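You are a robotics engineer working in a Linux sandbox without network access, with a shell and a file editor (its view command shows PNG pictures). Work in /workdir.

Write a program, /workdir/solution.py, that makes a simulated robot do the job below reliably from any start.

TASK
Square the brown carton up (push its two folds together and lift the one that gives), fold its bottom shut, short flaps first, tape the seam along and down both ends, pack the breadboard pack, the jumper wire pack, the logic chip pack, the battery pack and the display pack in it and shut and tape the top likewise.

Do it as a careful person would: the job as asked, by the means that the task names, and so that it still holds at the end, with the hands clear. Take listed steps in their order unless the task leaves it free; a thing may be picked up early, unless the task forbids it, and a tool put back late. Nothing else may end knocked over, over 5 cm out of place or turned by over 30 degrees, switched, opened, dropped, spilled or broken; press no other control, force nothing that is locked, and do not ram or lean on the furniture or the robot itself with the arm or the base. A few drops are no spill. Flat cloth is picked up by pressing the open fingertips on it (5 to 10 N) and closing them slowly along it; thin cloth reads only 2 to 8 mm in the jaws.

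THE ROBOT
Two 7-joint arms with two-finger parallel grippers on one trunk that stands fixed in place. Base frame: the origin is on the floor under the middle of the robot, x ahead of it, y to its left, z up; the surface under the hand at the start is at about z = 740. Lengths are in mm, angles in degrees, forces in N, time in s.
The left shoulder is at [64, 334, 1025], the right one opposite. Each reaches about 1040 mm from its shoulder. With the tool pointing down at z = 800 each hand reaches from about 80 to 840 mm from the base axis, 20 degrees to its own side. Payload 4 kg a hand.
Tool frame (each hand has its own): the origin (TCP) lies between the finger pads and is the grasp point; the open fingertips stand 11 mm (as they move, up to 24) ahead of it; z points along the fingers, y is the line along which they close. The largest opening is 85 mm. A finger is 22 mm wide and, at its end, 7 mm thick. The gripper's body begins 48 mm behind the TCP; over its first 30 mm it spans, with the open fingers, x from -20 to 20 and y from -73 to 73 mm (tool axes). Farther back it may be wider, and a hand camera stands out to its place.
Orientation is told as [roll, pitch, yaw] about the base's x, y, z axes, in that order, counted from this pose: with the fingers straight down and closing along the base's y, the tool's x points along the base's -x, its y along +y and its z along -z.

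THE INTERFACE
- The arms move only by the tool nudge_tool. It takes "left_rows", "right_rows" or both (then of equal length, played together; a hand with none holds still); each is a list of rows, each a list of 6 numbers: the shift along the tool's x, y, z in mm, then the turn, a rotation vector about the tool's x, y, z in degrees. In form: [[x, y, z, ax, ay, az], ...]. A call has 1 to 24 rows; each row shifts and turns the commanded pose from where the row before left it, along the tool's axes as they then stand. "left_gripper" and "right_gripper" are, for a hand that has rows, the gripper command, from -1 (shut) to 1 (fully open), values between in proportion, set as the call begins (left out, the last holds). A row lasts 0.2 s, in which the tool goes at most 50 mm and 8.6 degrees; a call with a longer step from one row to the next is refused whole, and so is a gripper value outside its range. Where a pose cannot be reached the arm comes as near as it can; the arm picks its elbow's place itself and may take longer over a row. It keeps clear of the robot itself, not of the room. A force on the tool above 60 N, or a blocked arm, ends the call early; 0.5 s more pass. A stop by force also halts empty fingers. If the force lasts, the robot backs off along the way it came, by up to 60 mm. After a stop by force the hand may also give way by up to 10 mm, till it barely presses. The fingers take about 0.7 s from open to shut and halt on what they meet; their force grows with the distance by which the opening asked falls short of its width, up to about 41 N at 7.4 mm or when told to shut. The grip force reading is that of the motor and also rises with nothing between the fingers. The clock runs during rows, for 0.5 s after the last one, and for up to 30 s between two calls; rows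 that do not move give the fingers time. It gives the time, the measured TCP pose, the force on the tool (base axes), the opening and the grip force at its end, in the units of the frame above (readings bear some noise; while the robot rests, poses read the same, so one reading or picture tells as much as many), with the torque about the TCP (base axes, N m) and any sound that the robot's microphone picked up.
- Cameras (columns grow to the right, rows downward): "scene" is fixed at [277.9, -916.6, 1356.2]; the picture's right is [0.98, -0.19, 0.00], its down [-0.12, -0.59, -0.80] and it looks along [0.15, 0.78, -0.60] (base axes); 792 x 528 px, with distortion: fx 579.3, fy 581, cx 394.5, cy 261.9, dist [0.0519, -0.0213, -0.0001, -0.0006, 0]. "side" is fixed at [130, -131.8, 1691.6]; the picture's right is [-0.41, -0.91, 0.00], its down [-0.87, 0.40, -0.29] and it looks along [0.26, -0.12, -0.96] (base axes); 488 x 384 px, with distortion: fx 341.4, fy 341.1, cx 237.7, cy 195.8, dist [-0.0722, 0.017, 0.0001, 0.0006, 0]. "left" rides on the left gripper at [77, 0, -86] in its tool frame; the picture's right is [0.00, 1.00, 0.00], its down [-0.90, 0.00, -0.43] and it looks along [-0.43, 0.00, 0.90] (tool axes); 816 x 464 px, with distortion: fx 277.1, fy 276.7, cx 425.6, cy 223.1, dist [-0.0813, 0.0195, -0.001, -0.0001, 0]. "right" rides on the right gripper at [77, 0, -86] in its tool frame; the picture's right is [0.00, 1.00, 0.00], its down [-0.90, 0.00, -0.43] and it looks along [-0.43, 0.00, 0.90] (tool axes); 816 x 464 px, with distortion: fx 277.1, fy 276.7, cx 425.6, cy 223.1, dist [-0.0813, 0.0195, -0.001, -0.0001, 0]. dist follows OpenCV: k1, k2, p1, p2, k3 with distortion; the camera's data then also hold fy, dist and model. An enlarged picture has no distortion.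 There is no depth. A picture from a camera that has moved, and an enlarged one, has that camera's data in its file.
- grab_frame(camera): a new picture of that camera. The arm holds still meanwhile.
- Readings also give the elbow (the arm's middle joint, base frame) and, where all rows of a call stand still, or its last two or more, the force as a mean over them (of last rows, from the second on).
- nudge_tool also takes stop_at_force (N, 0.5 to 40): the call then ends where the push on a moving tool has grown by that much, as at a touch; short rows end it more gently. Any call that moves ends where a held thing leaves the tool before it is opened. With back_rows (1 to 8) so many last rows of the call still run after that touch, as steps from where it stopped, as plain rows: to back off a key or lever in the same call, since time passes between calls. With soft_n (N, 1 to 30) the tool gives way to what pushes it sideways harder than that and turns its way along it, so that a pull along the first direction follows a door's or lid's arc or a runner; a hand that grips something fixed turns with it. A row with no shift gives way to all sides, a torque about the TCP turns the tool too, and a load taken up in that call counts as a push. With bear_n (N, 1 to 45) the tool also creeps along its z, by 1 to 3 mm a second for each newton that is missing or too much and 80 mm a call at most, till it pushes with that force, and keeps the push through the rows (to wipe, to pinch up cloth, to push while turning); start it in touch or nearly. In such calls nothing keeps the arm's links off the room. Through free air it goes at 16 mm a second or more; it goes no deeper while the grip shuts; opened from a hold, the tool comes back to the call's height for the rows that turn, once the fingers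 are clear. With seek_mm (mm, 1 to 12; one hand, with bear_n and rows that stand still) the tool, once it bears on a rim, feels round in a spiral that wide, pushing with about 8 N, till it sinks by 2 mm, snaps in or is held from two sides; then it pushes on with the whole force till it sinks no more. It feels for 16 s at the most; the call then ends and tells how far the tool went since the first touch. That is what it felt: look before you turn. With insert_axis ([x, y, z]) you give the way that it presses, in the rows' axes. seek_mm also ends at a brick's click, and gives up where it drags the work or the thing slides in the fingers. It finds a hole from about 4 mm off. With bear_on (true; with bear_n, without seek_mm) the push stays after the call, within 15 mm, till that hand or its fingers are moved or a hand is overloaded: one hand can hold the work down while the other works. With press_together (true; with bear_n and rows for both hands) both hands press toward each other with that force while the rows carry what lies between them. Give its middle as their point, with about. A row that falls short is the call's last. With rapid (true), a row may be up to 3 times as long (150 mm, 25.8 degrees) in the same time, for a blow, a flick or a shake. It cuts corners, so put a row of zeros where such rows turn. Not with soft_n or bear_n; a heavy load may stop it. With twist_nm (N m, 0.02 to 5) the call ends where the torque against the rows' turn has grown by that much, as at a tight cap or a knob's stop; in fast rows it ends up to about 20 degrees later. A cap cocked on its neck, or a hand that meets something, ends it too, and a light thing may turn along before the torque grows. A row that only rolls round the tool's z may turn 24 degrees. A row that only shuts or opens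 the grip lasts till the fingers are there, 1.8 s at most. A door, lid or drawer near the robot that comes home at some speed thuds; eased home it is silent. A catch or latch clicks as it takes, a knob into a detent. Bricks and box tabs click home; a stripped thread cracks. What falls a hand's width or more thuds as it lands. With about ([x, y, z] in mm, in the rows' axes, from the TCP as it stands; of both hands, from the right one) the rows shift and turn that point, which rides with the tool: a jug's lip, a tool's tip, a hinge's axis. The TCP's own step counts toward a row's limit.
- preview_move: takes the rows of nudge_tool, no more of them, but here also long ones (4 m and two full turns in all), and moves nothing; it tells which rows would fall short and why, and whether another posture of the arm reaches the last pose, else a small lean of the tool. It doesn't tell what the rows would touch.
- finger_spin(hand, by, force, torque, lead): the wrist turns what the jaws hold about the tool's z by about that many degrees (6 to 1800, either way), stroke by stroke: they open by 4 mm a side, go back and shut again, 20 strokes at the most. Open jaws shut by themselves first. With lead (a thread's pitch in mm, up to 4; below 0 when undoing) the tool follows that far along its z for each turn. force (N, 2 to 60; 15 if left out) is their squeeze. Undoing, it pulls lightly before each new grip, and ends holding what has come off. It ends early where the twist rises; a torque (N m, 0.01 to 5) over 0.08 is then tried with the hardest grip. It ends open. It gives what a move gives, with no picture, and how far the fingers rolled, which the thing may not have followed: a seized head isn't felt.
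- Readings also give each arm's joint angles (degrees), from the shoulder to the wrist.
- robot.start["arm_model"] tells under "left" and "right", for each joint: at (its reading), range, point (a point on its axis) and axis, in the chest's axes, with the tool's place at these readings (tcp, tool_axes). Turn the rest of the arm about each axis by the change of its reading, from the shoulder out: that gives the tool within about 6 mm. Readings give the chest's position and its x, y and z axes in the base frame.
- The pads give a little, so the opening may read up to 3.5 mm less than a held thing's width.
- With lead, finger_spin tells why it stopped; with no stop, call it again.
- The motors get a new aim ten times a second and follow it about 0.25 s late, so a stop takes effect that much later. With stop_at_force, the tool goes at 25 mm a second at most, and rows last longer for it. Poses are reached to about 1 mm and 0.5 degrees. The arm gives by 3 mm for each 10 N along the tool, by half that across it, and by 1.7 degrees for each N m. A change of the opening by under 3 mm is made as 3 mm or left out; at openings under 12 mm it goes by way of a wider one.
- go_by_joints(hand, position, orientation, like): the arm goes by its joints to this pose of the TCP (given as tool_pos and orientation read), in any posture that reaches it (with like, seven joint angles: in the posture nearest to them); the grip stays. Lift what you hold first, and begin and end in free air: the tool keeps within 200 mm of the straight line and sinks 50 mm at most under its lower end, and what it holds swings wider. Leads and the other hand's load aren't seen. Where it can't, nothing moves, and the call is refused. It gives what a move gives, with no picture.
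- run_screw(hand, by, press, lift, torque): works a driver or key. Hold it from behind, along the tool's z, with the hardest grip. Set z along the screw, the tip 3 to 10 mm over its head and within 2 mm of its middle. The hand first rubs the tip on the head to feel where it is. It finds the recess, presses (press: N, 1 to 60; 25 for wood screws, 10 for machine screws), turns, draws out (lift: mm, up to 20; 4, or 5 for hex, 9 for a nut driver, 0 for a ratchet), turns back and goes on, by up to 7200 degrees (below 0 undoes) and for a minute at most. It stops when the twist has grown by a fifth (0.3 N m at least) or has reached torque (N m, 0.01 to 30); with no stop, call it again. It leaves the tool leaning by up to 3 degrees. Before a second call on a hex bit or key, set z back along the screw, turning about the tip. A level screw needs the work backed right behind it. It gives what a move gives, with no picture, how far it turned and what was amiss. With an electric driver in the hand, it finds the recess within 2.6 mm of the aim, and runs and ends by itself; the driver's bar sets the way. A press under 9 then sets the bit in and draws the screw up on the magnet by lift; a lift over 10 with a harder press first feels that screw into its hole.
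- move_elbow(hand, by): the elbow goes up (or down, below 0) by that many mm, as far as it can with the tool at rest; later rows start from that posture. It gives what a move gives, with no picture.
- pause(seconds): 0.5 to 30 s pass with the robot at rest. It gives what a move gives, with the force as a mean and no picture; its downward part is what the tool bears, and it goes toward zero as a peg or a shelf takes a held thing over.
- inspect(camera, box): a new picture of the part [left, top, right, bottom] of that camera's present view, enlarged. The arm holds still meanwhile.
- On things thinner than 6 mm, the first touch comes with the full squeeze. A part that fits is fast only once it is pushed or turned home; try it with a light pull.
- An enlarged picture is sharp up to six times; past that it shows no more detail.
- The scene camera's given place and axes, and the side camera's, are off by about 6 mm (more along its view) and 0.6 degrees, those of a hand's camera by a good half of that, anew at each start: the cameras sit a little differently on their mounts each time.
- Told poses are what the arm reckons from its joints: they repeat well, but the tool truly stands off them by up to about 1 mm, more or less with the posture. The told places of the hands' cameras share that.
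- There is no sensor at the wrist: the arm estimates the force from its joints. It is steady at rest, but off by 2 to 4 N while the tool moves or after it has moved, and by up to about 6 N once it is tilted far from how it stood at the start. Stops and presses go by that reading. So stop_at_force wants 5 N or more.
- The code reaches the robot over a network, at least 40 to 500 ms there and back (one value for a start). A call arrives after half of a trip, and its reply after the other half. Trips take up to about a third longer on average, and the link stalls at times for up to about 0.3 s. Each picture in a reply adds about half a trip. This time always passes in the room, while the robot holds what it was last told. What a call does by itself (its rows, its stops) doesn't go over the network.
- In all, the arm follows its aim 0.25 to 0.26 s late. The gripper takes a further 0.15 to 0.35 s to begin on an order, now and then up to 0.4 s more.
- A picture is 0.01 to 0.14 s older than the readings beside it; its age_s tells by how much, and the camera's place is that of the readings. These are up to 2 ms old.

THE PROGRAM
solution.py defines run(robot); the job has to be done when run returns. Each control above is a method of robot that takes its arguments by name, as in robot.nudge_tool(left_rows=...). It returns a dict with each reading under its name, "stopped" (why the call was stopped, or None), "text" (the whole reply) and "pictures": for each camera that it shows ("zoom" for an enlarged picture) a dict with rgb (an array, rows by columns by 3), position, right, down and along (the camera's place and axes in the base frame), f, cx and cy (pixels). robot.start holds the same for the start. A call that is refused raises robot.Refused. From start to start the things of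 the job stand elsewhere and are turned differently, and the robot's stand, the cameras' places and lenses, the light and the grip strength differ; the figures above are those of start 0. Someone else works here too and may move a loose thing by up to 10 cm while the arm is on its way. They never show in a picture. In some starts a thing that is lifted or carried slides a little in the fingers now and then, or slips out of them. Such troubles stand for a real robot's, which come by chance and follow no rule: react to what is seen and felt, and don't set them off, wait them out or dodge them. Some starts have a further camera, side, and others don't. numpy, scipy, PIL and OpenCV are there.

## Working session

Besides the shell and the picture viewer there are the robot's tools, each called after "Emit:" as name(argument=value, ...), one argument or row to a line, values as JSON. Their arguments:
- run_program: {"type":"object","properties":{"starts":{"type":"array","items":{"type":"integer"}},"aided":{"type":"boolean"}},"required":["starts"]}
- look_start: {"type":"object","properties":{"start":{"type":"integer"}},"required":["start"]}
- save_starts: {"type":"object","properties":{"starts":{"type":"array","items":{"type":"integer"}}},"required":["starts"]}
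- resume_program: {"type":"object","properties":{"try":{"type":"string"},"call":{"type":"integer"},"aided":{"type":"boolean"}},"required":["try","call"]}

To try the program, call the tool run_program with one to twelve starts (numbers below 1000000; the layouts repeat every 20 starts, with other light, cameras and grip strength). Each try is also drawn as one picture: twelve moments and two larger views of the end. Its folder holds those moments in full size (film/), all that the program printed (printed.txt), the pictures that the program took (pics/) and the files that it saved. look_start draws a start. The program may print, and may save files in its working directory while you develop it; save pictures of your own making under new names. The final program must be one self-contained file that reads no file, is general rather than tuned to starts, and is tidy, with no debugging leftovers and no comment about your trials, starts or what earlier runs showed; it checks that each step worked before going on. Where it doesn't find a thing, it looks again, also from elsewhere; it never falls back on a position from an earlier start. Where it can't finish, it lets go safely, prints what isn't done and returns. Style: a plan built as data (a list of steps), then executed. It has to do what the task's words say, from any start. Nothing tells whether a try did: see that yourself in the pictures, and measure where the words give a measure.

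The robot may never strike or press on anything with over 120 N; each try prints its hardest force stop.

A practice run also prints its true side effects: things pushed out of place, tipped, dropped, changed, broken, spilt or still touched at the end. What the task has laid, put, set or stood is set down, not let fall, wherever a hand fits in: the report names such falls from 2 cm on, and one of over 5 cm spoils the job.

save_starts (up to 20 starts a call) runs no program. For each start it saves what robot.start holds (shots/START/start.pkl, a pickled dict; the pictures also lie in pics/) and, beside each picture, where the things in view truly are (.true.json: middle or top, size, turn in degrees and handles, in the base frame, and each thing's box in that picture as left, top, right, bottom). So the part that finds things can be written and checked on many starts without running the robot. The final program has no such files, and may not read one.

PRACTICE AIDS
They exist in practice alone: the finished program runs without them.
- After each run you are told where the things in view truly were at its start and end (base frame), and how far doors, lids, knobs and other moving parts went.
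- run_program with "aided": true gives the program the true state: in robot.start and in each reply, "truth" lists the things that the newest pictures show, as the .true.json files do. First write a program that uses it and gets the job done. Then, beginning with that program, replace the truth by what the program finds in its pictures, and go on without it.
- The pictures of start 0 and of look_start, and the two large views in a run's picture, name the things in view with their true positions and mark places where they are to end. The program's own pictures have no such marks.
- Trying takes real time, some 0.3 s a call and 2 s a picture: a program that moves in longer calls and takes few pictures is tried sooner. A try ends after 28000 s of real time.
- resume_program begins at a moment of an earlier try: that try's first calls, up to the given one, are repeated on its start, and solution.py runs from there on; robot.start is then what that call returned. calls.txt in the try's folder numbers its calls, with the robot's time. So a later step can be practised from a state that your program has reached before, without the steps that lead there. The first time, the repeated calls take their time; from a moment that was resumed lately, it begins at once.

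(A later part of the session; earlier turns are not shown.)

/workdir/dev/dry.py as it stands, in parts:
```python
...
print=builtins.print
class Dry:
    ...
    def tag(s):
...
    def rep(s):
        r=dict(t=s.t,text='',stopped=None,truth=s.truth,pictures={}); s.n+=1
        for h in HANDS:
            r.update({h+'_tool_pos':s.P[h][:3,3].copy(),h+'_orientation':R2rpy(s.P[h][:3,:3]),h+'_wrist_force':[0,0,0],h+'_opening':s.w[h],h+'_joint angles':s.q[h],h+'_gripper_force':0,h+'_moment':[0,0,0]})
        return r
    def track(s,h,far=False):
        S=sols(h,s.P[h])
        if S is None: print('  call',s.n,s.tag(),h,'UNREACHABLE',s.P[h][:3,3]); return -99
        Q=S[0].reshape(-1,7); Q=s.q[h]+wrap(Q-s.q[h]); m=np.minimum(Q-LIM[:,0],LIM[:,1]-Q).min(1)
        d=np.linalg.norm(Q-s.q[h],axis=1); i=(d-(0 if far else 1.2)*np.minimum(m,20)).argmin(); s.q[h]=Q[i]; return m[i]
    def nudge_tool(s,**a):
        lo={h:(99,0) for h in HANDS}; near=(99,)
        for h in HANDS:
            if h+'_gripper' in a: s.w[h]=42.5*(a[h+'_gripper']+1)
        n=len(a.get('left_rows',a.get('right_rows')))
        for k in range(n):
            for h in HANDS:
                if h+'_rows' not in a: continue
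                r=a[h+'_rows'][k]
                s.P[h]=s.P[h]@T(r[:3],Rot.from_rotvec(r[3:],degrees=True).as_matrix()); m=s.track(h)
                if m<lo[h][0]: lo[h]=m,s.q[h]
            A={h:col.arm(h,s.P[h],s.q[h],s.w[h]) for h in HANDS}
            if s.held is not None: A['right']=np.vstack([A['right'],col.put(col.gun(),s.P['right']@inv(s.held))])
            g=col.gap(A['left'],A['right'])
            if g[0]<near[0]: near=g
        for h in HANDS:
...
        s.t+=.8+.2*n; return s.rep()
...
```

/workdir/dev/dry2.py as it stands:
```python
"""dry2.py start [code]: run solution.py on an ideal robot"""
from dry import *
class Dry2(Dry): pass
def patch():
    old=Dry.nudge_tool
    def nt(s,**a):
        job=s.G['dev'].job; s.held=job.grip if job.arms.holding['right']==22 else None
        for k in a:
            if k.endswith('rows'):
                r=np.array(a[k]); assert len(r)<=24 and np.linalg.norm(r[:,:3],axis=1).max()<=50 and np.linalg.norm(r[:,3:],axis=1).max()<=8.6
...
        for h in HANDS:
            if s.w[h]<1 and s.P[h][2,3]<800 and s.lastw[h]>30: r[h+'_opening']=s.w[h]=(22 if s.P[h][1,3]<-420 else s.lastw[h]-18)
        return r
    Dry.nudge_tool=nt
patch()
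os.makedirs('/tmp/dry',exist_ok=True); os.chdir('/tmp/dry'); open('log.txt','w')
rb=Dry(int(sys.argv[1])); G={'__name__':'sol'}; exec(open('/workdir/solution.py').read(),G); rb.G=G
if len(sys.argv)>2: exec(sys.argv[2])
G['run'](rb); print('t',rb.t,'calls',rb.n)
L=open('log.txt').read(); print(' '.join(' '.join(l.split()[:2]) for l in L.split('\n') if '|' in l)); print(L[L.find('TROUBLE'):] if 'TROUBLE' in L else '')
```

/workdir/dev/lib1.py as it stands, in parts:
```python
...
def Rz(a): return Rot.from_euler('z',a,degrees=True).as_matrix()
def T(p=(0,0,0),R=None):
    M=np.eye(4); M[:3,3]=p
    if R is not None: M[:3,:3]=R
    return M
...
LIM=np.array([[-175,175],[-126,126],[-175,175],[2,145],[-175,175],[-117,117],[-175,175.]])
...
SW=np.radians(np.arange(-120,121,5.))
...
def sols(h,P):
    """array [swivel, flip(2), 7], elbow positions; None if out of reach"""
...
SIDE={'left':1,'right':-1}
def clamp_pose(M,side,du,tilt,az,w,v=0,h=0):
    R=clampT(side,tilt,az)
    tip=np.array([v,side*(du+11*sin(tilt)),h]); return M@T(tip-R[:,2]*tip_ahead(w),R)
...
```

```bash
        arms.move(left=anchor(-13), step=8)
        arms.keep_pressing('left')
        self.grip = self.eyes.find_grip(self.grip)
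        dev.note('anchor')  #dev
        roll((-10, 6, -15), (-60, 5, -38), (-104, 5, -52), step=10, turn=4)
        dev.note('end')  #dev
        roll((4 - end, 8, -52), (-end - 2, 0, -52), (-end, -6, -52), (6 - end, -8, -52), step=3)
        dev.note('over')  #dev
        roll((6 - end, -TAB, -52), step=8)
        dev.note('down')  #dev
        dev.zoom(top, 400)  #dev
        roll((4 - end, -TAB, -40), (-1 - end, -TAB, -25), step=6, turn=3)
        dev.note('cut')  #dev
        dev.zoom(top, 400)  #dev
        roll((-end - 30, -TAB, -20), step=15)
        dev.note('off')  #dev
        roll((-end - 40, 40, -15), step=25)
        roll((-end - 30, 60, -15), aside=120)
        dev.note('away')  #dev
        arms.move(left=anchor(40), step=20)
        carton.flaps[:] = 90
        self.put_gun_down(self.gun_home)
'''
open(p,'w').write(head+rest)
p='/workdir/dev/dry2.py'; s=open(p).read()
s=s.replace("s.held=s.G['gun_grip'](31) if job.arms.holding['right']==22 else None","s.held=job.grip if job.arms.holding['right']==22 else None")
s=s.replace("s.w[h]=s.G.get('DRYW',{}).get(h,22)","s.w[h]=(22 if s.P[h][1,3]<-420 else s.lastw[h]-18)")
s=s.replace("        r=old(s,**a)\n","        s.lastw=dict(s.w); r=old(s,**a)\n")
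s=s.replace("if s.w[h]<1 and s.P[h][2,3]<800 or job.arms.holding[h] and s.w[h]<1:","if s.w[h]<1 and s.P[h][2,3]<800 and s.lastw[h]>30:")
open(p,'w').write(s)
p='/workdir/dev/dry.py'; s=open(p).read()
s=s.replace("print('  call',s.n+1,h,'margin","print('  call',s.n+1,s.tag(),h,'margin").replace("print('  call',s.n+1,'gap","print('  call',s.n+1,s.tag(),'gap").replace("print('  call',s.n,h,'UNREACH","print('  call',s.n,s.tag(),h,'UNREACH")
s=s.replace("    def rep(s):","    def tag(s):\n        import traceback\n        return [f.name+':%d'%f.lineno for f in traceback.extract_stack() if f.filename=='<string>' and f.name not in('call','move','move_one','both','roll','run','main')][-2:]\n    def rep(s):")
open(p,'w').write(s)
EOF
cat > dev/m3.py <<'EOF'
PK={'breadboard pack':(479,35,753),'jumper wire pack':(499,118,758),'logic chip pack':(365,47,756),'battery pack':(397,128,757),'display pack':(306,138,755)}
PLACE=(390,-235.)
def main(job):
    a=job.arms
    job.flat=T([382,-163,740],Rz(13)); job.place=np.array(PLACE,float); job.gun=job.gun_home=T([405,-512,769],Rz(7))
    job.packs={n:T(p,Rz(173)) for n,p in PK.items()}
    for h in HANDS: a.fly(h,tips_at([400,-60 if h=='left' else -420,960],attitude(0 if h=='left' else -30),OPEN))
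    job.square_carton(); job.stand_bottom_up()
    for bend in (125,103):
        job.turn_carton(ACROSS)
        if bend==103:
            job.look_at_carton()
            for n in PACKS: job.pack(n)
        job.fold_short_flaps(bend); job.turn_carton(taping_yaw(job.place)); job.fold_long_flaps(); job.tape_seam()
        if bend==125: job.turn_over()
    job.look_at_carton()
EOF
./build dev/m3.py; for P in "(390,-235)" "(385,-285)" "(470,-230)"; do echo $P; ./py dev/dry2.py 17 "G['PLACE']=$P" | cut -c1-200 | grep -v '^down'; done
```

```text
(390,-235)
  call 10 ['square_carton:632'] left margin 5 [-34.  28. -70. 140. -33.   3. -98.]
  call 16 ['stand_bottom_up:686', 'tumble:670'] left margin -6 [  29.   38.  -42.  151.  155.   74. -102.]
  call 16 ['stand_bottom_up:686', 'tumble:670'] right margin 4 [-63.  46. -21.  99. -38.  76. 171.]
  call 17 ['stand_bottom_up:686', 'tumble:670'] left margin -12 [  38.   54.  -32.  157.  162.  102. -103.]
  call 17 ['stand_bottom_up:686', 'tumble:670'] right margin -18 [-78.  59. -42.  99. -28.  70. 193.]
  call 18 ['stand_bottom_up:686', 'tumble:671'] left margin -1 [  43.   72.  -24.  146.  169.  109. -103.]
  call 18 ['stand_bottom_up:686', 'tumble:671'] right margin -13 [-81.  76. -50. 105. -13.  53. 188.]
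  call 19 ['stand_bottom_up:686', 'tumble:673'] left margin 5 [  44.   63.  -27.  140.  164.   96. -101.]
  call 19 ['stand_bottom_up:686', 'tumble:673'] right margin -2 [-85.  79. -59. 111.  -3.  46. 177.]
  call 20 ['stand_bottom_up:686', 'tumble:675'] left margin 0 [  19.   50.  -41.  139.  175.   61. -105.]
  call 24 ['turn_carton:699', 'look_at_carton:590'] left margin -8 [  35.   17.  -27.   80.  183.  -61. -170.]
  call 26 ['turn_carton:706'] left margin -8 [  34.   16.  -27.   80.  183.  -60. -170.]
  call 32 ['fold_short_flaps:722', 'look_at_carton:590'] left margin -8 [  35.   17.  -27.   80.  183.  -61. -170.]
  call 34 ['fold_short_flaps:735'] left margin -119 [  39.   34.   -8.   61.  173.  -81. -294.]
  call 35 ['fold_short_flaps:736'] left margin -118 [  39.   34.   -8.   66.  173.  -75. -293.]
  call 36 ['fold_short_flaps:738'] left margin -125 [  48.   44.   -7.   65.  174.  -65. -300.]
  call 36 ['fold_short_flaps:738'] gap 23 [ 405.8 -214.8 1029.4] [ 389.2 -260.6 1029.4]
  call 38 ['fold_short_flaps:742'] left margin -126 [  48.   44.   -7.   65.  174.  -65. -301.]
  call 38 ['fold_short_flaps:742'] gap 23 [ 390.9 -209.  1033.8] [ 374.  -255.5 1033.8]
  call 39 ['fold_short_flaps:743'] left margin -125 [  45.   38.   -7.   54.  174.  -82. -300.]
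  call 40 ['turn_carton:699', 'look_at_carton:590'] left margin -117 [  45.   36.   -7.   56.  174.  -81. -292.]
  call 42 ['turn_carton:706'] left margin -3 [  43.   15.  -14.   80.  178.  -60. -166.]
  call 48 ['fold_long_flaps:749', 'look_at_carton:590'] left margin -3 [  44.   16.  -14.   80.  178.  -61. -166.]
  call 50 ['fold_long_flaps:768'] left margin -23 [  53.   19.  -12.   88.  192.  -50. -198.]
  call 51 ['fold_long_flaps:769'] left margin -25 [  53.   21.  -12.   93.  194.  -43. -200.]
  call 53 ['fold_long_flaps:772'] left margin -32 [  53.   23.  -11.   98.  200.  -31. -207.]
  call 54 ['fold_long_flaps:774'] left margin -37 [  54.   24.  -11.  100.  206.  -26. -212.]
  call 54 ['fold_long_flaps:774'] gap 20 [ 382.7 -194.4 1097.6] [ 421.5 -273.8 1083.8]
  call 55 ['fold_long_flaps:778'] left margin -3 [  77.   27.   21.  105.  166.  -11. -178.]
  call 55 ['fold_long_flaps:778'] gap 9 [ 382.7 -194.4 1097.6] [ 400.  -234.6 1098.8]
  call 56 ['fold_long_flaps:779'] left margin -2 [  77.   27.   21.  105.  166.  -10. -177.]
  call 59 ['fold_long_flaps:785'] gap 22 [ 392.5 -206.3 1051.8] [ 426.6 -251.5 1053.6]
  call 60 ['fold_long_flaps:789'] left margin -7 [  78.   23.   23.   99.  171.  -23. -182.]
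  call 60 ['fold_long_flaps:789'] gap 16 [ 374.7 -238.4  931.4] [ 381.9 -263.1  936.6]
  call 66 ['tape_seam:879', 'take_gun:850'] right margin 3 [-116.   73.  -95.  142.   88.   49.  -23.]
  call 68 ['tape_seam:879', 'take_gun:853'] right margin 3 [-113.   75.  -92.  142.   93.   50.  -27.]
  call 69 ['tape_seam:879', 'take_gun:854'] right margin 4 [-106.   82.  -84.  141.  107.   52.  -34.]
  call 70 ['tape_seam:879', 'take_gun:858'] right margin 5 [-107.   77.  -89.  140.   99.   52.  -33.]
  call 72 ['tape_seam:880', 'look_at_carton:590'] left margin 5 [  78.   20.   25.   95.  166.  -35. -170.]
  call 74 ['tape_seam:894'] left margin -61 [  95.   60.   69.   46.  146.  -83. -236.]
  call 75 ['tape_seam:895'] left margin -61 [  95.   60.   69.   48.  146.  -82. -236.]
  call 76 ['tape_seam:898'] left margin -60 [  98.   65.   68.   56.  143.  -72. -235.]
  call 76 ['tape_seam:898'] right margin 0 [-48.  58. -82.  54.   5. 117. -73.]
  call 77 ['tape_seam:899'] left margin -60 [  98.   65.   68.   56.  143.  -72. -235.]
  call 77 ['tape_seam:899'] right margin 4 [-45.  58. -83.  56.   5. 113. -77.]
  call 79 ['tape_seam:901'] left margin -60 [  98.   65.   68.   56.  143.  -72. -235.]
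  call 80 ['tape_seam:902'] left margin -60 [  98.   65.   68.   56.  143.  -72. -235.]
  call 81 ['tape_seam:904'] left margin -60 [  98.   65.   68.   56.  143.  -72. -235.]
  call 82 ['tape_seam:906'] left margin -60 [  98.   65.   68.   56.  143.  -72. -235.]
  call 83 ['tape_seam:908'] left margin -60 [  98.   65.   68.   56.  143.  -72. -235.]
  call 84 ['tape_seam:911'] left margin -61 [  96.   61.   69.   50.  145.  -79. -236.]
  call 84 ['tape_seam:911'] gap 16 [ 385.6 -266.9 1091.4] [ 424.5 -253.3 1115.8]
  call 85 ['tape_seam:912'] left margin -59 [ 101.   60.   71.   58.  146.  -76. -234.]
  call 85 ['tape_seam:912'] gap 15 [ 394.9 -167.2  934.4] [ 407.8 -194.8  932.7]
  call 86 ['tape_seam:914'] gap 16 [ 394.9 -167.2  926.7] [ 407.8 -194.8  932.7]
  call 88 ['tape_seam:918'] gap 15 [ 322.7 -225.9  911.4] [ 345.2 -249.7  910.8]
  call 95 ['tape_seam:931'] right margin -2 [-76.  53. -91.  72.   0. 119. -64.]
  call 97 ['tape_seam:935', 'put_gun_down:864'] right margin 1 [-79.  52. -93.  74.   4. 116. -57.]
  call 98 ['tape_seam:935', 'put_gun_down:865'] right margin 3 [-111.   66.  -79.  142.  107.   31.  -37.]
  call 100 ['tape_seam:935', 'put_gun_down:868'] right margin 2 [-110.   76.  -76.  143.  117.   37.  -40.]
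  call 101 ['tape_seam:935', 'put_gun_down:869'] right margin 2 [-110.   76.  -75.  143.  118.   37.  -40.]
  call 102 ['tape_seam:935', 'put_gun_down:872'] right margin 2 [-109.   78.  -74.  143.  121.   38.  -41.]
  call 103 ['tape_seam:935', 'put_gun_down:873'] right margin 1 [-120.   62.  -76.  144.  102.   23.  -26.]
  call 111 ['turn_over:690', 'tumble:675'] left margin -3 [  26.   45.  -37.  133.  178.   46. -174.]
  call 112 ['turn_over:690', 'tumble:678'] left margin -5 [  28.   49.  -34.  133.  180.   50. -174.]
  call 113 ['turn_over:690', 'tumble:680'] left margin -6 [  27.   49.  -34.  140.  181.   57. -174.]
  call 114 ['turn_over:690', 'tumble:683'] left margin -2 [  23.   41.  -40.  142.  177.   50. -174.]
  call 114 ['turn_over:690', 'tumble:683'] right margin -6 [-40.  73. -75.  50.  18. 123.  91.]
  call 115 ['tumble:651', 'look_at_carton:590'] left margin -3 [  44.   16.  -14.   84.  178.  -56. -166.]
  call 115 ['tumble:651', 'look_at_carton:590'] right margin -4 [-41.  70. -71.  51.  16. 121.  86.]
  call 117 ['turn_over:690', 'tumble:670'] left margin -105 [  82.   23.  -12.  129.  280.  -61. -265.]
  call 118 ['turn_over:690', 'tumble:670'] left margin -117 [  92.   62.   -5.  125.  289.  -86. -292.]
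  call 118 ['turn_over:690', 'tumble:670'] right margin -12 [-69.  70. -61.  83. -16.  83. 187.]
  call 119 ['turn_over:690', 'tumble:671'] left margin -118 [  87.   62.   -5.  118.  293.  -83. -284.]
  call 119 ['turn_over:690', 'tumble:671'] right margin -10 [-73.  88. -66.  97.   3.  64. 185.]
  call 120 ['turn_over:690', 'tumble:673'] left margin -118 [  86.   60.   -6.  118.  293.  -82. -283.]
  call 120 ['turn_over:690', 'tumble:673'] right margin -9 [-74.  87. -67.  98.   2.  64. 184.]
  call 121 ['turn_over:690', 'tumble:675'] left margin -174 [  14.   68.  -55.  133.  349.  -57. -324.]
  call 121 ['turn_over:690', 'tumble:675'] right margin -2 [-73.  84. -69.  99.   3.  65. 177.]
  call 122 ['turn_over:690', 'tumble:678'] left margin -177 [  16.   71.  -52.  132.  352.  -60. -325.]
  call 123 ['turn_over:690', 'tumble:680'] left margin -180 [  15.   72.  -51.  139.  355.  -67. -326.]
  call 124 ['turn_over:690', 'tumble:683'] left margin -174 [  14.   67.  -56.  142.  349.  -65. -326.]
  call 124 ['turn_over:690', 'tumble:683'] right margin -1 [-40.  75. -69.  52.  18. 118.  96.]
  call 125 ['turn_carton:699', 'look_at_carton:590'] left margin -150 [   1.   48.  -78.  144.  325.  -50. -319.]
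  call 125 ['turn_carton:699', 'look_at_carton:590'] right margin 1 [-40.  72. -65.  54.  16. 116.  91.]
  call 127 ['turn_carton:706'] left margin -54 [   6.   39.  -84.   91.  229.  -63. -205.]
  call 133 ['look_at_carton:590'] left margin -54 [   7.   39.  -84.   91.  229.  -63. -205.]
  call 135 ['pack:818'] left margin -48 [   6.   36.  -78.   90.  223.  -61. -206.]
  call 137 ['pack:820'] left margin -49 [  22.   43.  -22.   90.  199.  -51. -224.]
  call 139 ['pack:822'] left margin -51 [  23.   48.  -20.   92.  202.  -44. -226.]
  call 140 ['pack:823'] left margin -51 [  23.   48.  -20.   92.  202.  -44. -226.]
  call 141 ['pack:828'] left margin -50 [  22.   45.  -21.   92.  200.  -47. -225.]
  call 142 ['pack:831'] left margin -39 [  23.   35.  -24.   81.  195.  -67. -214.]
  call 144 ['pack:833'] left margin -5 [  57.   51.    0.   52.  180.  -78. -127.]
  call 156 ['pack:831'] left margin -106 [  80.   67.   83.   50.   97.  -97. -281.]
  call 158 ['pack:833'] left margin -105 [  80.   69.   83.   52.   96.  -95. -280.]
  call 159 ['pack:835'] left margin -97 [  83.   79.   79.   61.   90.  -85. -272.]
  call 160 ['pack:838'] left margin -97 [  83.   80.   78.   61.   90.  -84. -272.]
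  call 161 ['pack:839'] left margin -106 [  80.   67.   83.   50.   97.  -97. -281.]
  call 163 ['pack:818'] left margin -94 [  81.   67.   84.   56.   99.  -99. -269.]
  call 170 ['pack:831'] left margin -106 [  80.   71.   92.   50.   88. -101. -281.]
  call 172 ['pack:833'] left margin -105 [  80.   73.   92.   52.   88. -100. -280.]
  call 173 ['pack:835'] left margin -99 [  83.   81.   89.   60.   83.  -93. -274.]
  call 174 ['pack:838'] left margin -98 [  83.   82.   88.   60.   83.  -92. -273.]
  call 175 ['pack:839'] left margin -106 [  80.   71.   92.   50.   88. -101. -281.]
  call 177 ['pack:818'] left margin -91 [  82.   70.   94.   59.   91. -103. -266.]
  call 207 ['fold_short_flaps:735'] left margin -81 [  76.   59.   86.   71.  109. -100. -256.]
  call 208 ['fold_short_flaps:736'] left margin -78 [  76.   61.   85.   75.  108.  -97. -253.]
  call 209 ['fold_short_flaps:738'] left margin -88 [  81.   69.   79.   70.  102.  -89. -263.]
  call 209 ['fold_short_flaps:738'] gap 24 [ 391.  -208.9  950.7] [ 374.  -255.6  950.7]
  call 211 ['fold_short_flaps:742'] left margin -88 [  81.   69.   79.   70.  101.  -88. -263.]
  call 211 ['fold_short_flaps:742'] gap 24 [ 391.  -209.   960.8] [ 374.  -255.5  960.8]
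  call 212 ['fold_short_flaps:743'] left margin -89 [  78.   60.   84.   65.  108.  -99. -264.]
  call 213 ['turn_carton:699', 'look_at_carton:590'] left margin -81 [  79.   59.   84.   67.  108.  -98. -256.]
  call 227 ['fold_long_flaps:774'] gap 20 [ 382.7 -194.4 1024.4] [ 421.5 -273.8 1010.6]
  call 228 ['fold_long_flaps:778'] gap 9 [ 382.7 -194.4 1024.4] [ 400.  -234.6 1025.6]
  call 232 ['fold_long_flaps:785'] gap 22 [ 392.5 -206.3  978.6] [ 426.6 -251.5  980.4]
  call 233 ['fold_long_flaps:789'] gap 16 [ 374.7 -238.4  858.2] [ 381.9 -263.1  863.4]
  call 239 ['tape_seam:879', 'take_gun:850'] right margin 3 [-116.   77.  -98.  142.   88.   54.  -24.]
  call 241 ['tape_seam:879', 'take_gun:853'] right margin 3 [-113.   79.  -95.  142.   93.   55.  -27.]
  call 242 ['tape_seam:879', 'take_gun:854'] right margin 4 [-107.   85.  -88.  141.  106.   57.  -33.]
  call 243 ['tape_seam:879', 'take_gun:858'] right margin 5 [-107.   81.  -93.  140.   99.   57.  -32.]
  call 247 ['tape_seam:894'] left margin -47 [  97.   83.  114.   55.   99.  -96. -222.]
  call 248 ['tape_seam:895'] left margin -47 [  97.   84.  114.   56.   99.  -95. -222.]
  call 249 ['tape_seam:898'] left margin -47 [  99.   91.  112.   61.   96.  -90. -222.]
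  call 250 ['tape_seam:899'] left margin -47 [  99.   91.  112.   61.   96.  -90. -222.]
  call 252 ['tape_seam:901'] left margin -47 [  99.   91.  112.   61.   96.  -90. -222.]
  call 253 ['tape_seam:902'] left margin -47 [  99.   91.  112.   61.   96.  -90. -222.]
  call 254 ['tape_seam:904'] left margin -47 [  99.   91.  112.   61.   96.  -90. -222.]
  call 255 ['tape_seam:906'] left margin -47 [  99.   91.  112.   61.   96.  -90. -222.]
  call 256 ['tape_seam:908'] left margin -47 [  99.   91.  112.   61.   96.  -90. -222.]
  call 257 ['tape_seam:911'] left margin -46 [  98.   86.  113.   58.   98.  -93. -221.]
  call 257 ['tape_seam:911'] gap 16 [ 385.6 -266.9 1018.2] [ 424.5 -253.3 1042.6]
  call 258 ['tape_seam:912'] left margin -43 [ 102.   86.  114.   64.   99.  -94. -218.]
  call 258 ['tape_seam:912'] gap 15 [ 394.9 -167.2  861.2] [ 407.8 -194.8  859.5]
  call 259 ['tape_seam:914'] gap 16 [ 394.9 -167.2  853.5] [ 407.8 -194.8  859.5]
  call 261 ['tape_seam:918'] gap 15 [ 322.7 -225.9  838.2] [ 345.2 -249.7  837.6]
  call 268 ['tape_seam:931'] right margin 6 [-77.  61. -93.  81.   8. 111. -64.]
  call 271 ['tape_seam:935', 'put_gun_down:865'] right margin 3 [-112.   73.  -86.  142.  102.   40.  -32.]
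  call 273 ['tape_seam:935', 'put_gun_down:868'] right margin 2 [-111.   79.  -80.  143.  114.   42.  -36.]
  call 274 ['tape_seam:935', 'put_gun_down:869'] right margin 2 [-111.   80.  -79.  143.  115.   42.  -37.]
  call 275 ['tape_seam:935', 'put_gun_down:872'] right margin 2 [-110.   81.  -77.  143.  118.   42.  -37.]
  call 276 ['tape_seam:935', 'put_gun_down:873'] right margin 1 [-121.   66.  -80.  144.   99.   28.  -24.]
t 579.0397256297906 calls 279

(385,-285)
  call 10 ['square_carton:632'] left margin 5 [-34.  28. -70. 140. -33.   3. -98.]
  call 16 ['stand_bottom_up:686', 'tumble:670'] left margin -6 [  29.   38.  -42.  151.  155.   74. -102.]
  call 16 ['stand_bottom_up:686', 'tumble:670'] right margin 4 [-63.  46. -21.  99. -38.  76. 171.]
  call 17 ['stand_bottom_up:686', 'tumble:670'] left margin -12 [  38.   54.  -32.  157.  162.  102. -103.]
  call 17 ['stand_bottom_up:686', 'tumble:670'] right margin -18 [-78.  59. -42.  99. -28.  70. 193.]
  call 18 ['stand_bottom_up:686', 'tumble:671'] left margin -1 [  43.   72.  -24.  146.  169.  109. -103.]
  call 18 ['stand_bottom_up:686', 'tumble:671'] right margin -13 [-81.  76. -50. 105. -13.  53. 188.]
  call 19 ['stand_bottom_up:686', 'tumble:673'] left margin 5 [  44.   63.  -27.  140.  164.   96. -101.]
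  call 19 ['stand_bottom_up:686', 'tumble:673'] right margin -2 [-85.  79. -59. 111.  -3.  46. 177.]
  call 20 ['stand_bottom_up:686', 'tumble:675'] left margin 2 [  21.   50.  -41.  138.  173.   60. -105.]
  call 24 ['turn_carton:699', 'look_at_carton:590'] left margin -10 [  45.   22.  -21.   72.  185.  -63. -174.]
  call 26 ['turn_carton:706'] left margin -10 [  44.   21.  -22.   73.  185.  -62. -174.]
  call 32 ['fold_short_flaps:722', 'look_at_carton:590'] left margin -10 [  45.   22.  -21.   72.  185.  -63. -174.]
  call 34 ['fold_short_flaps:735'] left margin -119 [  50.   39.    7.   52.  165.  -85. -294.]
  call 35 ['fold_short_flaps:736'] left margin -117 [  50.   39.    7.   57.  164.  -79. -292.]
< truncated lines 163-225 >
...33.   91.  -98. -294.]
  call 158 ['pack:833'] left margin -116 [  76.   72.   85.   36.   91.  -96. -291.]
  call 159 ['pack:835'] left margin -108 [  80.   82.   82.   47.   86.  -86. -283.]
  call 160 ['pack:838'] left margin -108 [  80.   83.   82.   47.   86.  -85. -283.]
  call 161 ['pack:839'] left margin -119 [  75.   71.   85.   33.   91.  -98. -294.]
  call 163 ['pack:818'] left margin -104 [  77.   70.   86.   43.   93. -100. -279.]
  call 170 ['pack:831'] left margin -119 [  75.   72.   89.   33.   86.  -99. -294.]
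  call 172 ['pack:833'] left margin -117 [  76.   73.   89.   36.   86.  -98. -292.]
  call 173 ['pack:835'] left margin -109 [  80.   82.   88.   46.   83.  -90. -284.]
  call 174 ['pack:838'] left margin -109 [  80.   83.   87.   46.   83.  -90. -284.]
  call 175 ['pack:839'] left margin -119 [  75.   72.   89.   33.   86.  -99. -294.]
  call 177 ['pack:818'] left margin -102 [  79.   71.   92.   46.   89. -101. -277.]
  call 207 ['fold_short_flaps:735'] left margin -90 [  75.   58.   79.   63.  112.  -97. -265.]
  call 208 ['fold_short_flaps:736'] left margin -88 [  76.   60.   78.   67.  110.  -93. -263.]
  call 209 ['fold_short_flaps:738'] left margin -98 [  79.   69.   72.   60.  105.  -86. -273.]
  call 209 ['fold_short_flaps:738'] gap 24 [ 401.  -264.4  950.7] [ 384.  -311.1  950.7]
  call 211 ['fold_short_flaps:742'] left margin -98 [  79.   69.   72.   60.  105.  -86. -273.]
  call 211 ['fold_short_flaps:742'] gap 24 [ 401.  -264.5  960.8] [ 384.  -311.   960.8]
  call 212 ['fold_short_flaps:743'] left margin -100 [  76.   60.   76.   54.  110.  -96. -275.]
  call 213 ['turn_carton:699', 'look_at_carton:590'] left margin -91 [  77.   59.   77.   57.  110.  -95. -266.]
  call 227 ['fold_long_flaps:774'] gap 20 [ 381.5 -243.9 1024.4] [ 412.9 -326.5 1010.6]
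  call 228 ['fold_long_flaps:778'] gap 9 [ 381.5 -243.9 1024.4] [ 395.  -285.5 1025.6]
  call 232 ['fold_long_flaps:785'] gap 22 [ 390.1 -256.7  978.6] [ 419.9 -304.8  980.4]
  call 233 ['fold_long_flaps:789'] gap 16 [ 426.  -249.1  858.2] [ 430.8 -274.4  863.4]
  call 239 ['tape_seam:879', 'take_gun:850'] right margin 3 [-116.   73.  -95.  142.   88.   49.  -23.]
  call 241 ['tape_seam:879', 'take_gun:853'] right margin 3 [-113.   75.  -92.  142.   93.   50.  -27.]
  call 242 ['tape_seam:879', 'take_gun:854'] right margin 4 [-106.   82.  -84.  141.  107.   52.  -34.]
  call 243 ['tape_seam:879', 'take_gun:858'] right margin 5 [-107.   77.  -89.  140.   99.   52.  -33.]
  call 247 ['tape_seam:894'] left margin -51 [  94.   82.  113.   44.   97.  -95. -226.]
  call 248 ['tape_seam:895'] left margin -50 [  94.   83.  113.   44.   97.  -94. -225.]
  call 249 ['tape_seam:898'] left margin -50 [  96.   90.  111.   50.   94.  -89. -225.]
  call 250 ['tape_seam:899'] left margin -50 [  96.   90.  111.   50.   94.  -89. -225.]
  call 250 ['tape_seam:899'] gap 14 [ 213.9 -313.1 1118.7] [ 163.1 -407.6 1080.1]
  call 252 ['tape_seam:901'] left margin -50 [  96.   90.  111.   50.   94.  -89. -225.]
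  call 252 ['tape_seam:901'] gap 12 [ 228.4 -313.4 1087.5] [ 170.1 -405.6 1068.1]
  call 253 ['tape_seam:902'] left margin -50 [  96.   90.  111.   50.   94.  -89. -225.]
  call 253 ['tape_seam:902'] gap 13 [ 228.4 -313.4 1087.5] [ 169.2 -406.7 1068.4]
  call 254 ['tape_seam:904'] left margin -50 [  96.   90.  111.   50.   94.  -89. -225.]
  call 254 ['tape_seam:904'] gap 13 [ 213.9 -313.1 1118.7] [ 165.  -406.9 1077.6]
  call 255 ['tape_seam:906'] left margin -50 [  96.   90.  111.   50.   94.  -89. -225.]
  call 255 ['tape_seam:906'] gap 12 [ 213.9 -313.1 1118.7] [ 164.7 -406.2 1079.1]
  call 256 ['tape_seam:908'] left margin -50 [  96.   90.  111.   50.   94.  -89. -225.]
  call 256 ['tape_seam:908'] gap 22 [ 213.9 -313.1 1118.7] [ 157.1 -414.  1081.6]
  call 257 ['tape_seam:911'] left margin -50 [  95.   85.  113.   46.   96.  -93. -225.]
  call 257 ['tape_seam:911'] gap 16 [ 377.7 -316.4 1018.2] [ 417.7 -306.4 1042.6]
  call 258 ['tape_seam:912'] left margin -46 [  99.   85.  113.   55.   97.  -93. -221.]
  call 258 ['tape_seam:912'] gap 15 [ 396.  -218.   861.2] [ 406.4 -246.6  859.5]
  call 259 ['tape_seam:914'] gap 16 [ 396.  -218.   853.5] [ 406.4 -246.6  859.5]
  call 261 ['tape_seam:918'] gap 15 [ 318.8 -269.8  838.2] [ 339.1 -295.6  837.6]
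  call 268 ['tape_seam:931'] right margin 3 [-85.  61. -92.  80.   9. 114. -62.]
  call 271 ['tape_seam:935', 'put_gun_down:865'] right margin 3 [-112.   73.  -86.  142.  102.   40.  -32.]
  call 273 ['tape_seam:935', 'put_gun_down:868'] right margin 2 [-111.   79.  -80.  143.  114.   42.  -36.]
  call 274 ['tape_seam:935', 'put_gun_down:869'] right margin 2 [-111.   80.  -79.  143.  115.   42.  -37.]
  call 275 ['tape_seam:935', 'put_gun_down:872'] right margin 2 [-110.   81.  -77.  143.  118.   42.  -37.]
  call 276 ['tape_seam:935', 'put_gun_down:873'] right margin 1 [-121.   66.  -80.  144.   99.   28.  -24.]
t 579.2397256297904 calls 279

(470,-230)
  call 10 ['square_carton:632'] left margin 5 [-34.  28. -70. 140. -33.   3. -98.]
  call 16 ['stand_bottom_up:686', 'tumble:670'] left margin -6 [  29.   38.  -42.  151.  155.   74. -102.]
  call 16 ['stand_bottom_up:686', 'tumble:670'] right margin 4 [-63.  46. -21.  99. -38.  76. 171.]
  call 17 ['stand_bottom_up:686', 'tumble:670'] left margin -12 [  38.   54.  -32.  157.  162.  102. -103.]
  call 17 ['stand_bottom_up:686', 'tumble:670'] right margin -18 [-78.  59. -42.  99. -28.  70. 193.]
  call 18 ['stand_bottom_up:686', 'tumble:671'] left margin -1 [  43.   72.  -24.  146.  169.  109. -103.]
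  call 18 ['stand_bottom_up:686', 'tumble:671'] right margin -13 [-81.  76. -50. 105. -13.  53. 188.]
  call 19 ['stand_bottom_up:686', 'tumble:673'] left margin 5 [  44.   63.  -27.  140.  164.   96. -101.]
  call 19 ['stand_bottom_up:686', 'tumble:673'] right margin -2 [-85.  79. -59. 111.  -3.  46. 177.]
  call 20 ['stand_bottom_up:686', 'tumble:675'] left margin -2 [   8.   50.  -49.  134.  177.   47. -103.]
  call 24 ['turn_carton:699', 'look_at_carton:590'] left margin 1 [  39.   22.  -10.   70.  174.  -65. -157.]
  call 26 ['turn_carton:706'] left margin 1 [  39.   22.  -10.   71.  174.  -64. -156.]
  call 32 ['fold_short_flaps:722', 'look_at_carton:590'] left margin 1 [  39.   22.  -10.   70.  174.  -65. -157.]
  call 34 ['fold_short_flaps:735'] left margin -99 [  53.   49.   49.   42.  133.  -98. -274.]
  call 35 ['fold_short_flaps:736'] left margin -95 [  55.   49.   50.   49.  133.  -93. -270.]
  call 36 ['fold_short_flaps:738'] left margin -102 [  61.   56.   47.   49.  130.  -85. -277.]
  call 36 ['fold_short_flaps:738'] gap 23 [ 485.8 -209.8 1029.4] [ 469.2 -255.6 1029.4]
  call 38 ['fold_short_flaps:742'] left margin -102 [  61.   57.   47.   49.  130.  -84. -277.]
  call 38 ['fold_short_flaps:742'] gap 23 [ 470.9 -204.  1033.8] [ 454.  -250.5 1033.8]
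  call 39 ['fold_short_flaps:743'] left margin -107 [  54.   52.   47.   35.  132.  -99. -282.]
  call 40 ['turn_carton:699', 'look_at_carton:590'] left margin -98 [  56.   50.   47.   38.  132.  -98. -273.]
  call 54 ['fold_long_flaps:774'] gap 20 [ 470.9 -188.7 1097.6] [ 493.2 -274.3 1083.8]
  call 55 ['fold_long_flaps:778'] gap 9 [ 470.9 -188.7 1097.6] [ 479.9 -231.6 1098.8]
  call 59 ['fold_long_flaps:785'] gap 22 [ 478.1 -202.4 1051.8] [ 502.6 -253.4 1053.6]
  call 60 ['fold_long_flaps:789'] gap 16 [ 514.6 -198.7  931.4] [ 516.7 -224.3  936.6]
  call 66 ['tape_seam:879', 'take_gun:850'] right margin 3 [-116.   77.  -98.  142.   88.   54.  -24.]
  call 68 ['tape_seam:879', 'take_gun:853'] right margin 3 [-113.   79.  -95.  142.   93.   55.  -27.]
  call 69 ['tape_seam:879', 'take_gun:854'] right margin 4 [-107.   85.  -88.  141.  106.   57.  -33.]
  call 70 ['tape_seam:879', 'take_gun:858'] right margin 5 [-107.   81.  -93.  140.   99.   57.  -32.]
  call 74 ['tape_seam:894'] left margin -34 [  91.   66.   89.   51.  122.  -82. -209.]
  call 75 ['tape_seam:895'] left margin -34 [  91.   67.   89.   52.  122.  -82. -209.]
  call 76 ['tape_seam:898'] left margin -32 [  94.   72.   88.   60.  118.  -74. -207.]
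  call 76 ['tape_seam:898'] right margin 3 [-46.  61. -85.  46.  10. 114. -80.]
  call 77 ['tape_seam:899'] left margin -32 [  94.   72.   88.   60.  118.  -74. -207.]
  call 77 ['tape_seam:899'] right margin 6 [-42.  61. -85.  46.  10. 111. -83.]
  call 79 ['tape_seam:901'] left margin -32 [  94.   72.   88.   60.  118.  -74. -207.]
  call 80 ['tape_seam:902'] left margin -32 [  94.   72.   88.   60.  118.  -74. -207.]
  call 81 ['tape_seam:904'] left margin -32 [  94.   72.   88.   60.  118.  -74. -207.]
  call 82 ['tape_seam:906'] left margin -32 [  94.   72.   88.   60.  118.  -74. -207.]
  call 82 ['tape_seam:906'] right margin 6 [-18.  65. -81.  31.  14. 111. -96.]
  call 83 ['tape_seam:908'] left margin -32 [  94.   72.   88.   60.  118.  -74. -207.]
  call 84 ['tape_seam:911'] left margin -33 [  92.   68.   89.   55.  120.  -79. -208.]
  call 84 ['tape_seam:911'] gap 16 [ 459.3 -260.4 1091.4] [ 500.2 -254.8 1115.8]
  call 85 ['tape_seam:912'] left margin -29 [  96.   67.   91.   63.  120.  -78. -204.]
  call 85 ['tape_seam:912'] gap 15 [ 488.2 -164.5  934.4] [ 495.4 -194.1  932.7]
  call 86 ['tape_seam:914'] gap 16 [ 488.2 -164.5  926.7] [ 495.4 -194.1  932.7]
  call 88 ['tape_seam:918'] gap 15 [ 405.8 -207.8  911.4] [ 423.2 -235.6  910.8]
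  call 98 ['tape_seam:935', 'put_gun_down:865'] right margin 3 [-112.   73.  -86.  142.  102.   40.  -32.]
  call 100 ['tape_seam:935', 'put_gun_down:868'] right margin 2 [-111.   79.  -80.  143.  114.   42.  -36.]
  call 101 ['tape_seam:935', 'put_gun_down:869'] right margin 2 [-111.   80.  -79.  143.  115.   42.  -37.]
  call 102 ['tape_seam:935', 'put_gun_down:872'] right margin 2 [-110.   81.  -77.  143.  118.   42.  -37.]
  call 103 ['tape_seam:935', 'put_gun_down:873'] right margin 1 [-121.   66.  -80.  144.   99.   28.  -24.]
  call 108 ['turn_over:690', 'tumble:670'] left margin 5 [125.  95.  84. 140.   9. -45. -28.]
  call 114 ['turn_over:690', 'tumble:683'] right margin -7 [-39.  78. -83.  38.  23. 124.  83.]
  call 115 ['tumble:651', 'look_at_carton:590'] right margin -6 [-40.  75. -79.  39.  21. 123.  78.]
  call 118 ['turn_over:690', 'tumble:670'] left margin 1 [117.  84.  89. 144.  12. -60. -17.]
  call 124 ['turn_over:690', 'tumble:683'] right margin -2 [-40.  78. -73.  41.  19. 119.  90.]
  call 125 ['turn_carton:699', 'look_at_carton:590'] right margin -0 [-40.  76. -68.  43.  16. 117.  85.]
  call 156 ['pack:831'] left margin -111 [  65.   70.   79.   31.   95.  -98. -286.]
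  call 158 ['pack:833'] left margin -109 [  67.   71.   80.   35.   95.  -96. -284.]
  call 159 ['pack:835'] left margin -100 [  70.   81.   77.   46.   91.  -86. -275.]
  call 160 ['pack:838'] left margin -100 [  71.   81.   77.   46.   90.  -85. -275.]
  call 161 ['pack:839'] left margin -111 [  65.   70.   79.   31.   95.  -98. -286.]
  call 163 ['pack:818'] left margin -97 [  68.   68.   81.   41.   97. -100. -272.]
  call 170 ['pack:831'] left margin -111 [  65.   72.   89.   31.   85. -101. -286.]
  call 172 ['pack:833'] left margin -109 [  67.   73.   89.   35.   85. -100. -284.]
  call 173 ['pack:835'] left margin -102 [  71.   82.   88.   45.   83.  -93. -277.]
  call 174 ['pack:838'] left margin -101 [  71.   83.   87.   45.   82.  -92. -276.]
  call 175 ['pack:839'] left margin -111 [  65.   72.   89.   31.   85. -101. -286.]
  call 177 ['pack:818'] left margin -94 [  70.   71.   92.   45.   89. -103. -269.]
  call 207 ['fold_short_flaps:735'] left margin -85 [  62.   59.   76.   55.  111.  -99. -260.]
  call 208 ['fold_short_flaps:736'] left margin -83 [  63.   62.   76.   59.  110.  -96. -258.]
  call 209 ['fold_short_flaps:738'] left margin -91 [  68.   69.   71.   56.  105.  -88. -266.]
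  call 209 ['fold_short_flaps:738'] gap 24 [ 486.  -209.4  950.7] [ 469.  -256.1  950.7]
  call 211 ['fold_short_flaps:742'] left margin -91 [  68.   69.   71.   56.  105.  -88. -266.]
  call 211 ['fold_short_flaps:742'] gap 24 [ 486.  -209.5  960.8] [ 469.  -256.   960.8]
  call 212 ['fold_short_flaps:743'] left margin -94 [  64.   61.   74.   48.  110.  -99. -269.]
  call 213 ['turn_carton:699', 'look_at_carton:590'] left margin -85 [  65.   60.   75.   51.  110.  -98. -260.]
  call 227 ['fold_long_flaps:774'] gap 20 [ 470.9 -188.7 1024.4] [ 493.2 -274.3 1010.6]
  call 228 ['fold_long_flaps:778'] gap 9 [ 470.9 -188.7 1024.4] [ 479.9 -231.6 1025.6]
  call 232 ['fold_long_flaps:785'] gap 22 [ 478.1 -202.4  978.6] [ 502.6 -253.4  980.4]
  call 233 ['fold_long_flaps:789'] gap 16 [ 514.6 -198.7  858.2] [ 516.7 -224.3  863.4]
  call 239 ['tape_seam:879', 'take_gun:850'] right margin 3 [-115.   80. -101.  142.   88.   59.  -24.]
  call 241 ['tape_seam:879', 'take_gun:853'] right margin 3 [-113.   83.  -98.  142.   92.   60.  -26.]
  call 242 ['tape_seam:879', 'take_gun:854'] right margin 4 [-107.   89.  -91.  141.  105.   62.  -31.]
  call 243 ['tape_seam:879', 'take_gun:858'] right margin 5 [-107.   85.  -96.  140.   98.   61.  -31.]
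  call 247 ['tape_seam:894'] left margin -27 [  92.   82.  110.   59.   97.  -89. -202.]
  call 248 ['tape_seam:895'] left margin -27 [  92.   83.  110.   60.   96.  -88. -202.]
  call 249 ['tape_seam:898'] left margin -27 [  94.   89.  107.   65.   93.  -83. -202.]
  call 250 ['tape_seam:899'] left margin -27 [  94.   89.  107.   65.   93.  -83. -202.]
  call 252 ['tape_seam:901'] left margin -27 [  94.   89.  107.   65.   93.  -83. -202.]
  call 253 ['tape_seam:902'] left margin -27 [  94.   89.  107.   65.   93.  -83. -202.]
  call 254 ['tape_seam:904'] left margin -27 [  94.   89.  107.   65.   93.  -83. -202.]
  call 255 ['tape_seam:906'] left margin -27 [  94.   89.  107.   65.   93.  -83. -202.]
  call 256 ['tape_seam:908'] left margin -27 [  94.   89.  107.   65.   93.  -83. -202.]
  call 257 ['tape_seam:911'] left margin -27 [  93.   84.  109.   62.   95.  -86. -202.]
  call 257 ['tape_seam:911'] gap 16 [ 459.3 -260.4 1018.2] [ 500.2 -254.8 1042.6]
  call 258 ['tape_seam:912'] left margin -23 [  96.   85.  110.   69.   96.  -87. -198.]
  call 258 ['tape_seam:912'] gap 15 [ 488.2 -164.5  861.2] [ 495.4 -194.1  859.5]
  call 259 ['tape_seam:914'] gap 16 [ 488.2 -164.5  853.5] [ 495.4 -194.1  859.5]
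  call 261 ['tape_seam:918'] gap 15 [ 405.8 -207.8  838.2] [ 423.2 -235.6  837.6]
  call 271 ['tape_seam:935', 'put_gun_down:865'] right margin 3 [-113.   77.  -90.  142.  101.   45.  -31.]
  call 273 ['tape_seam:935', 'put_gun_down:868'] right margin 2 [-111.   83.  -83.  143.  111.   46.  -34.]
  call 274 ['tape_seam:935', 'put_gun_down:869'] right margin 2 [-111.   83.  -82.  143.  112.   46.  -34.]
  call 275 ['tape_seam:935', 'put_gun_down:872'] right margin 2 [-111.   85.  -80.  143.  115.   47.  -34.]
  call 276 ['tape_seam:935', 'put_gun_down:873'] right margin 1 [-122.   77.  -90.  144.   95.   43.  -21.]
t 580.0397256297905 calls 279
```

```bash
cd /workdir; cat > dev/opt3.py <<'EOF'
from lib1 import *
from kin2 import sols,LIM,SW
import builtins; print=builtins.print
def mg(h,P):
    s=sols(h,P)
    if s is None: return -99
    Q,E,W=s; Q=Q[:,0]; m=np.minimum(Q-LIM[:,0],LIM[:,1]-Q).min(1); m=np.minimum(m,(E[:,2]-900)/5); m=np.minimum(m,np.abs(Q[:,5])-10); m[np.abs(np.degrees(SW))>60]=-99
    return m.max()
AZ=np.arange(-90,91,5)
def rng(h,x,y,yaw,tilt,half,zs):
    ok=np.array([min(mg(h,clamp_pose(T([x,y,z],Rz(yaw)),SIDE[h],half+g,tilt,az,56)) for z,g in zs)>5 for az in AZ])
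    runs=[];i=0
    while i<len(AZ):
        if ok[i]:
            j=i
            while j+1<len(AZ) and ok[j+1]: j+=1
            runs.append('%d..%d'%(AZ[i],AZ[j])); i=j
        i+=1
    return '%-18s'%','.join(runs)
for tilt in (32,40):
  print('tilt',tilt,'end walls')
  for x,y in ((385,-240),(470,-200),(470,-300)):
    print(x,y,*[' y%d L %s R %s'%(yaw,rng('left',x,y,yaw,tilt,100,((820,0),(820,50),(930,0))),rng('right',x,y,yaw,tilt,100,((820,0),(820,50),(930,0)))) for yaw in (-15,0,15)])
  print('long walls')
  for x,y in ((385,-200),(385,-285),(470,-230)):
    print(x,y,*[' y%d L %s R %s'%(yaw,rng('left',x,y,yaw,tilt,70,((790,0),(820,50),(930,0))),rng('right',x,y,yaw,tilt,70,((790,0),(820,50),(930,0)))) for yaw in (10,25,40)])
EOF
./py dev/opt3.py
python3 - <<'EOF'
p='/workdir/dev/dry.py'; s=open(p).read()
s=s.replace("if lo[h][0]<6: print('  call',s.n+1,s.tag(),h,'margin %.0f'%lo[h][0],np.round(lo[h][1]))","if lo[h][0]<3: s.warn(h,lo[h][0],np.round(lo[h][1]))")
s=s.replace("if near[0]<25: print('  call',s.n+1,s.tag(),'gap %.0f'%near[0],near[1],near[2])","if near[0]<7: s.warn('gap',near[0],np.round(near[1]))")
s=s.replace("print('  call',s.n,s.tag(),h,'UNREACHABLE',s.P[h][:3,3]); return -99","return -99")
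s=s.replace("    def rep(s):","    W={}\n    def warn(s,h,m,q):\n        t=s.tag(); k=(t[-1].split(':')[0],h,s.G['dev'].end)\n        if k not in s.W or m<s.W[k][0]: s.W[k]=(m,t,s.n+1,q)\n    def rep(s):",1)
open(p,'w').write(s)
p='/workdir/dev/dry2.py'; s=open(p).read()
s=s.replace("print(' '.join(' '.join(l.split()[:2]) for l in L.split('\\n') if '|' in l)); ","[print('  ',k[1],'%.0f'%v[0],*v[1:]) for k,v in list(rb.W.items())[:14]]; ")
open(p,'w').write(s)
EOF
```

```text
tilt 32 end walls
385 -240  y-15 L -90..90            R -45..90             y0 L -30..90            R -90..80             y15 L 5..90              R -90..50           
470 -200  y-15 L -90..80            R -50..90             y0 L -90..90            R -90..70             y15 L -20..90            R -90..35           
470 -300  y-15 L -90..60            R -90..75             y0 L -90..90            R -90..40             y15 L -90..-60,-40..90   R -90..15           
long walls
385 -200  y10 L -5..90             R -90..75             y25 L -90..-70,35..90    R -90..50             y40 L -90..-25,75..90    R -90..25           
385 -285  y10 L -90..-55,-30..90   R -90..55             y25 L -90..90            R -90..35             y40 L -90..90            R -90..15           
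470 -230  y10 L -90..-85,-45..90   R -90..45             y25 L -90..90            R -90..20             y40 L -90..90            R -90..-5           
tilt 40 end walls
385 -240  y-15 L -90..90            R -25..90             y0 L -30..90            R -90..70             y15 L -90..-75,0..90     R -90..50           
470 -200  y-15 L -90..60            R -35..90             y0 L -90..-85,-70..90   R -90..60             y15 L -90..-85,-20..90   R -90..35           
470 -300  y-15 L -90..45            R -90..65             y0 L -90..-85,-55..90   R -90..40             y15 L -90..90            R -90..20           
long walls
385 -200  y10 L -10..90            R -90..70             y25 L -90..-55,20..90    R -90..45             y40 L -90..-15,60..90    R -90..30           
385 -285  y10 L -90..90            R -90..55             y25 L -90..90            R -90..35             y40 L -90..90            R -90..20           
470 -230  y10 L -90..-65,-45..90   R -90..45             y25 L -90..90            R -90..25             y40 L -90..90            R -90..5            
```

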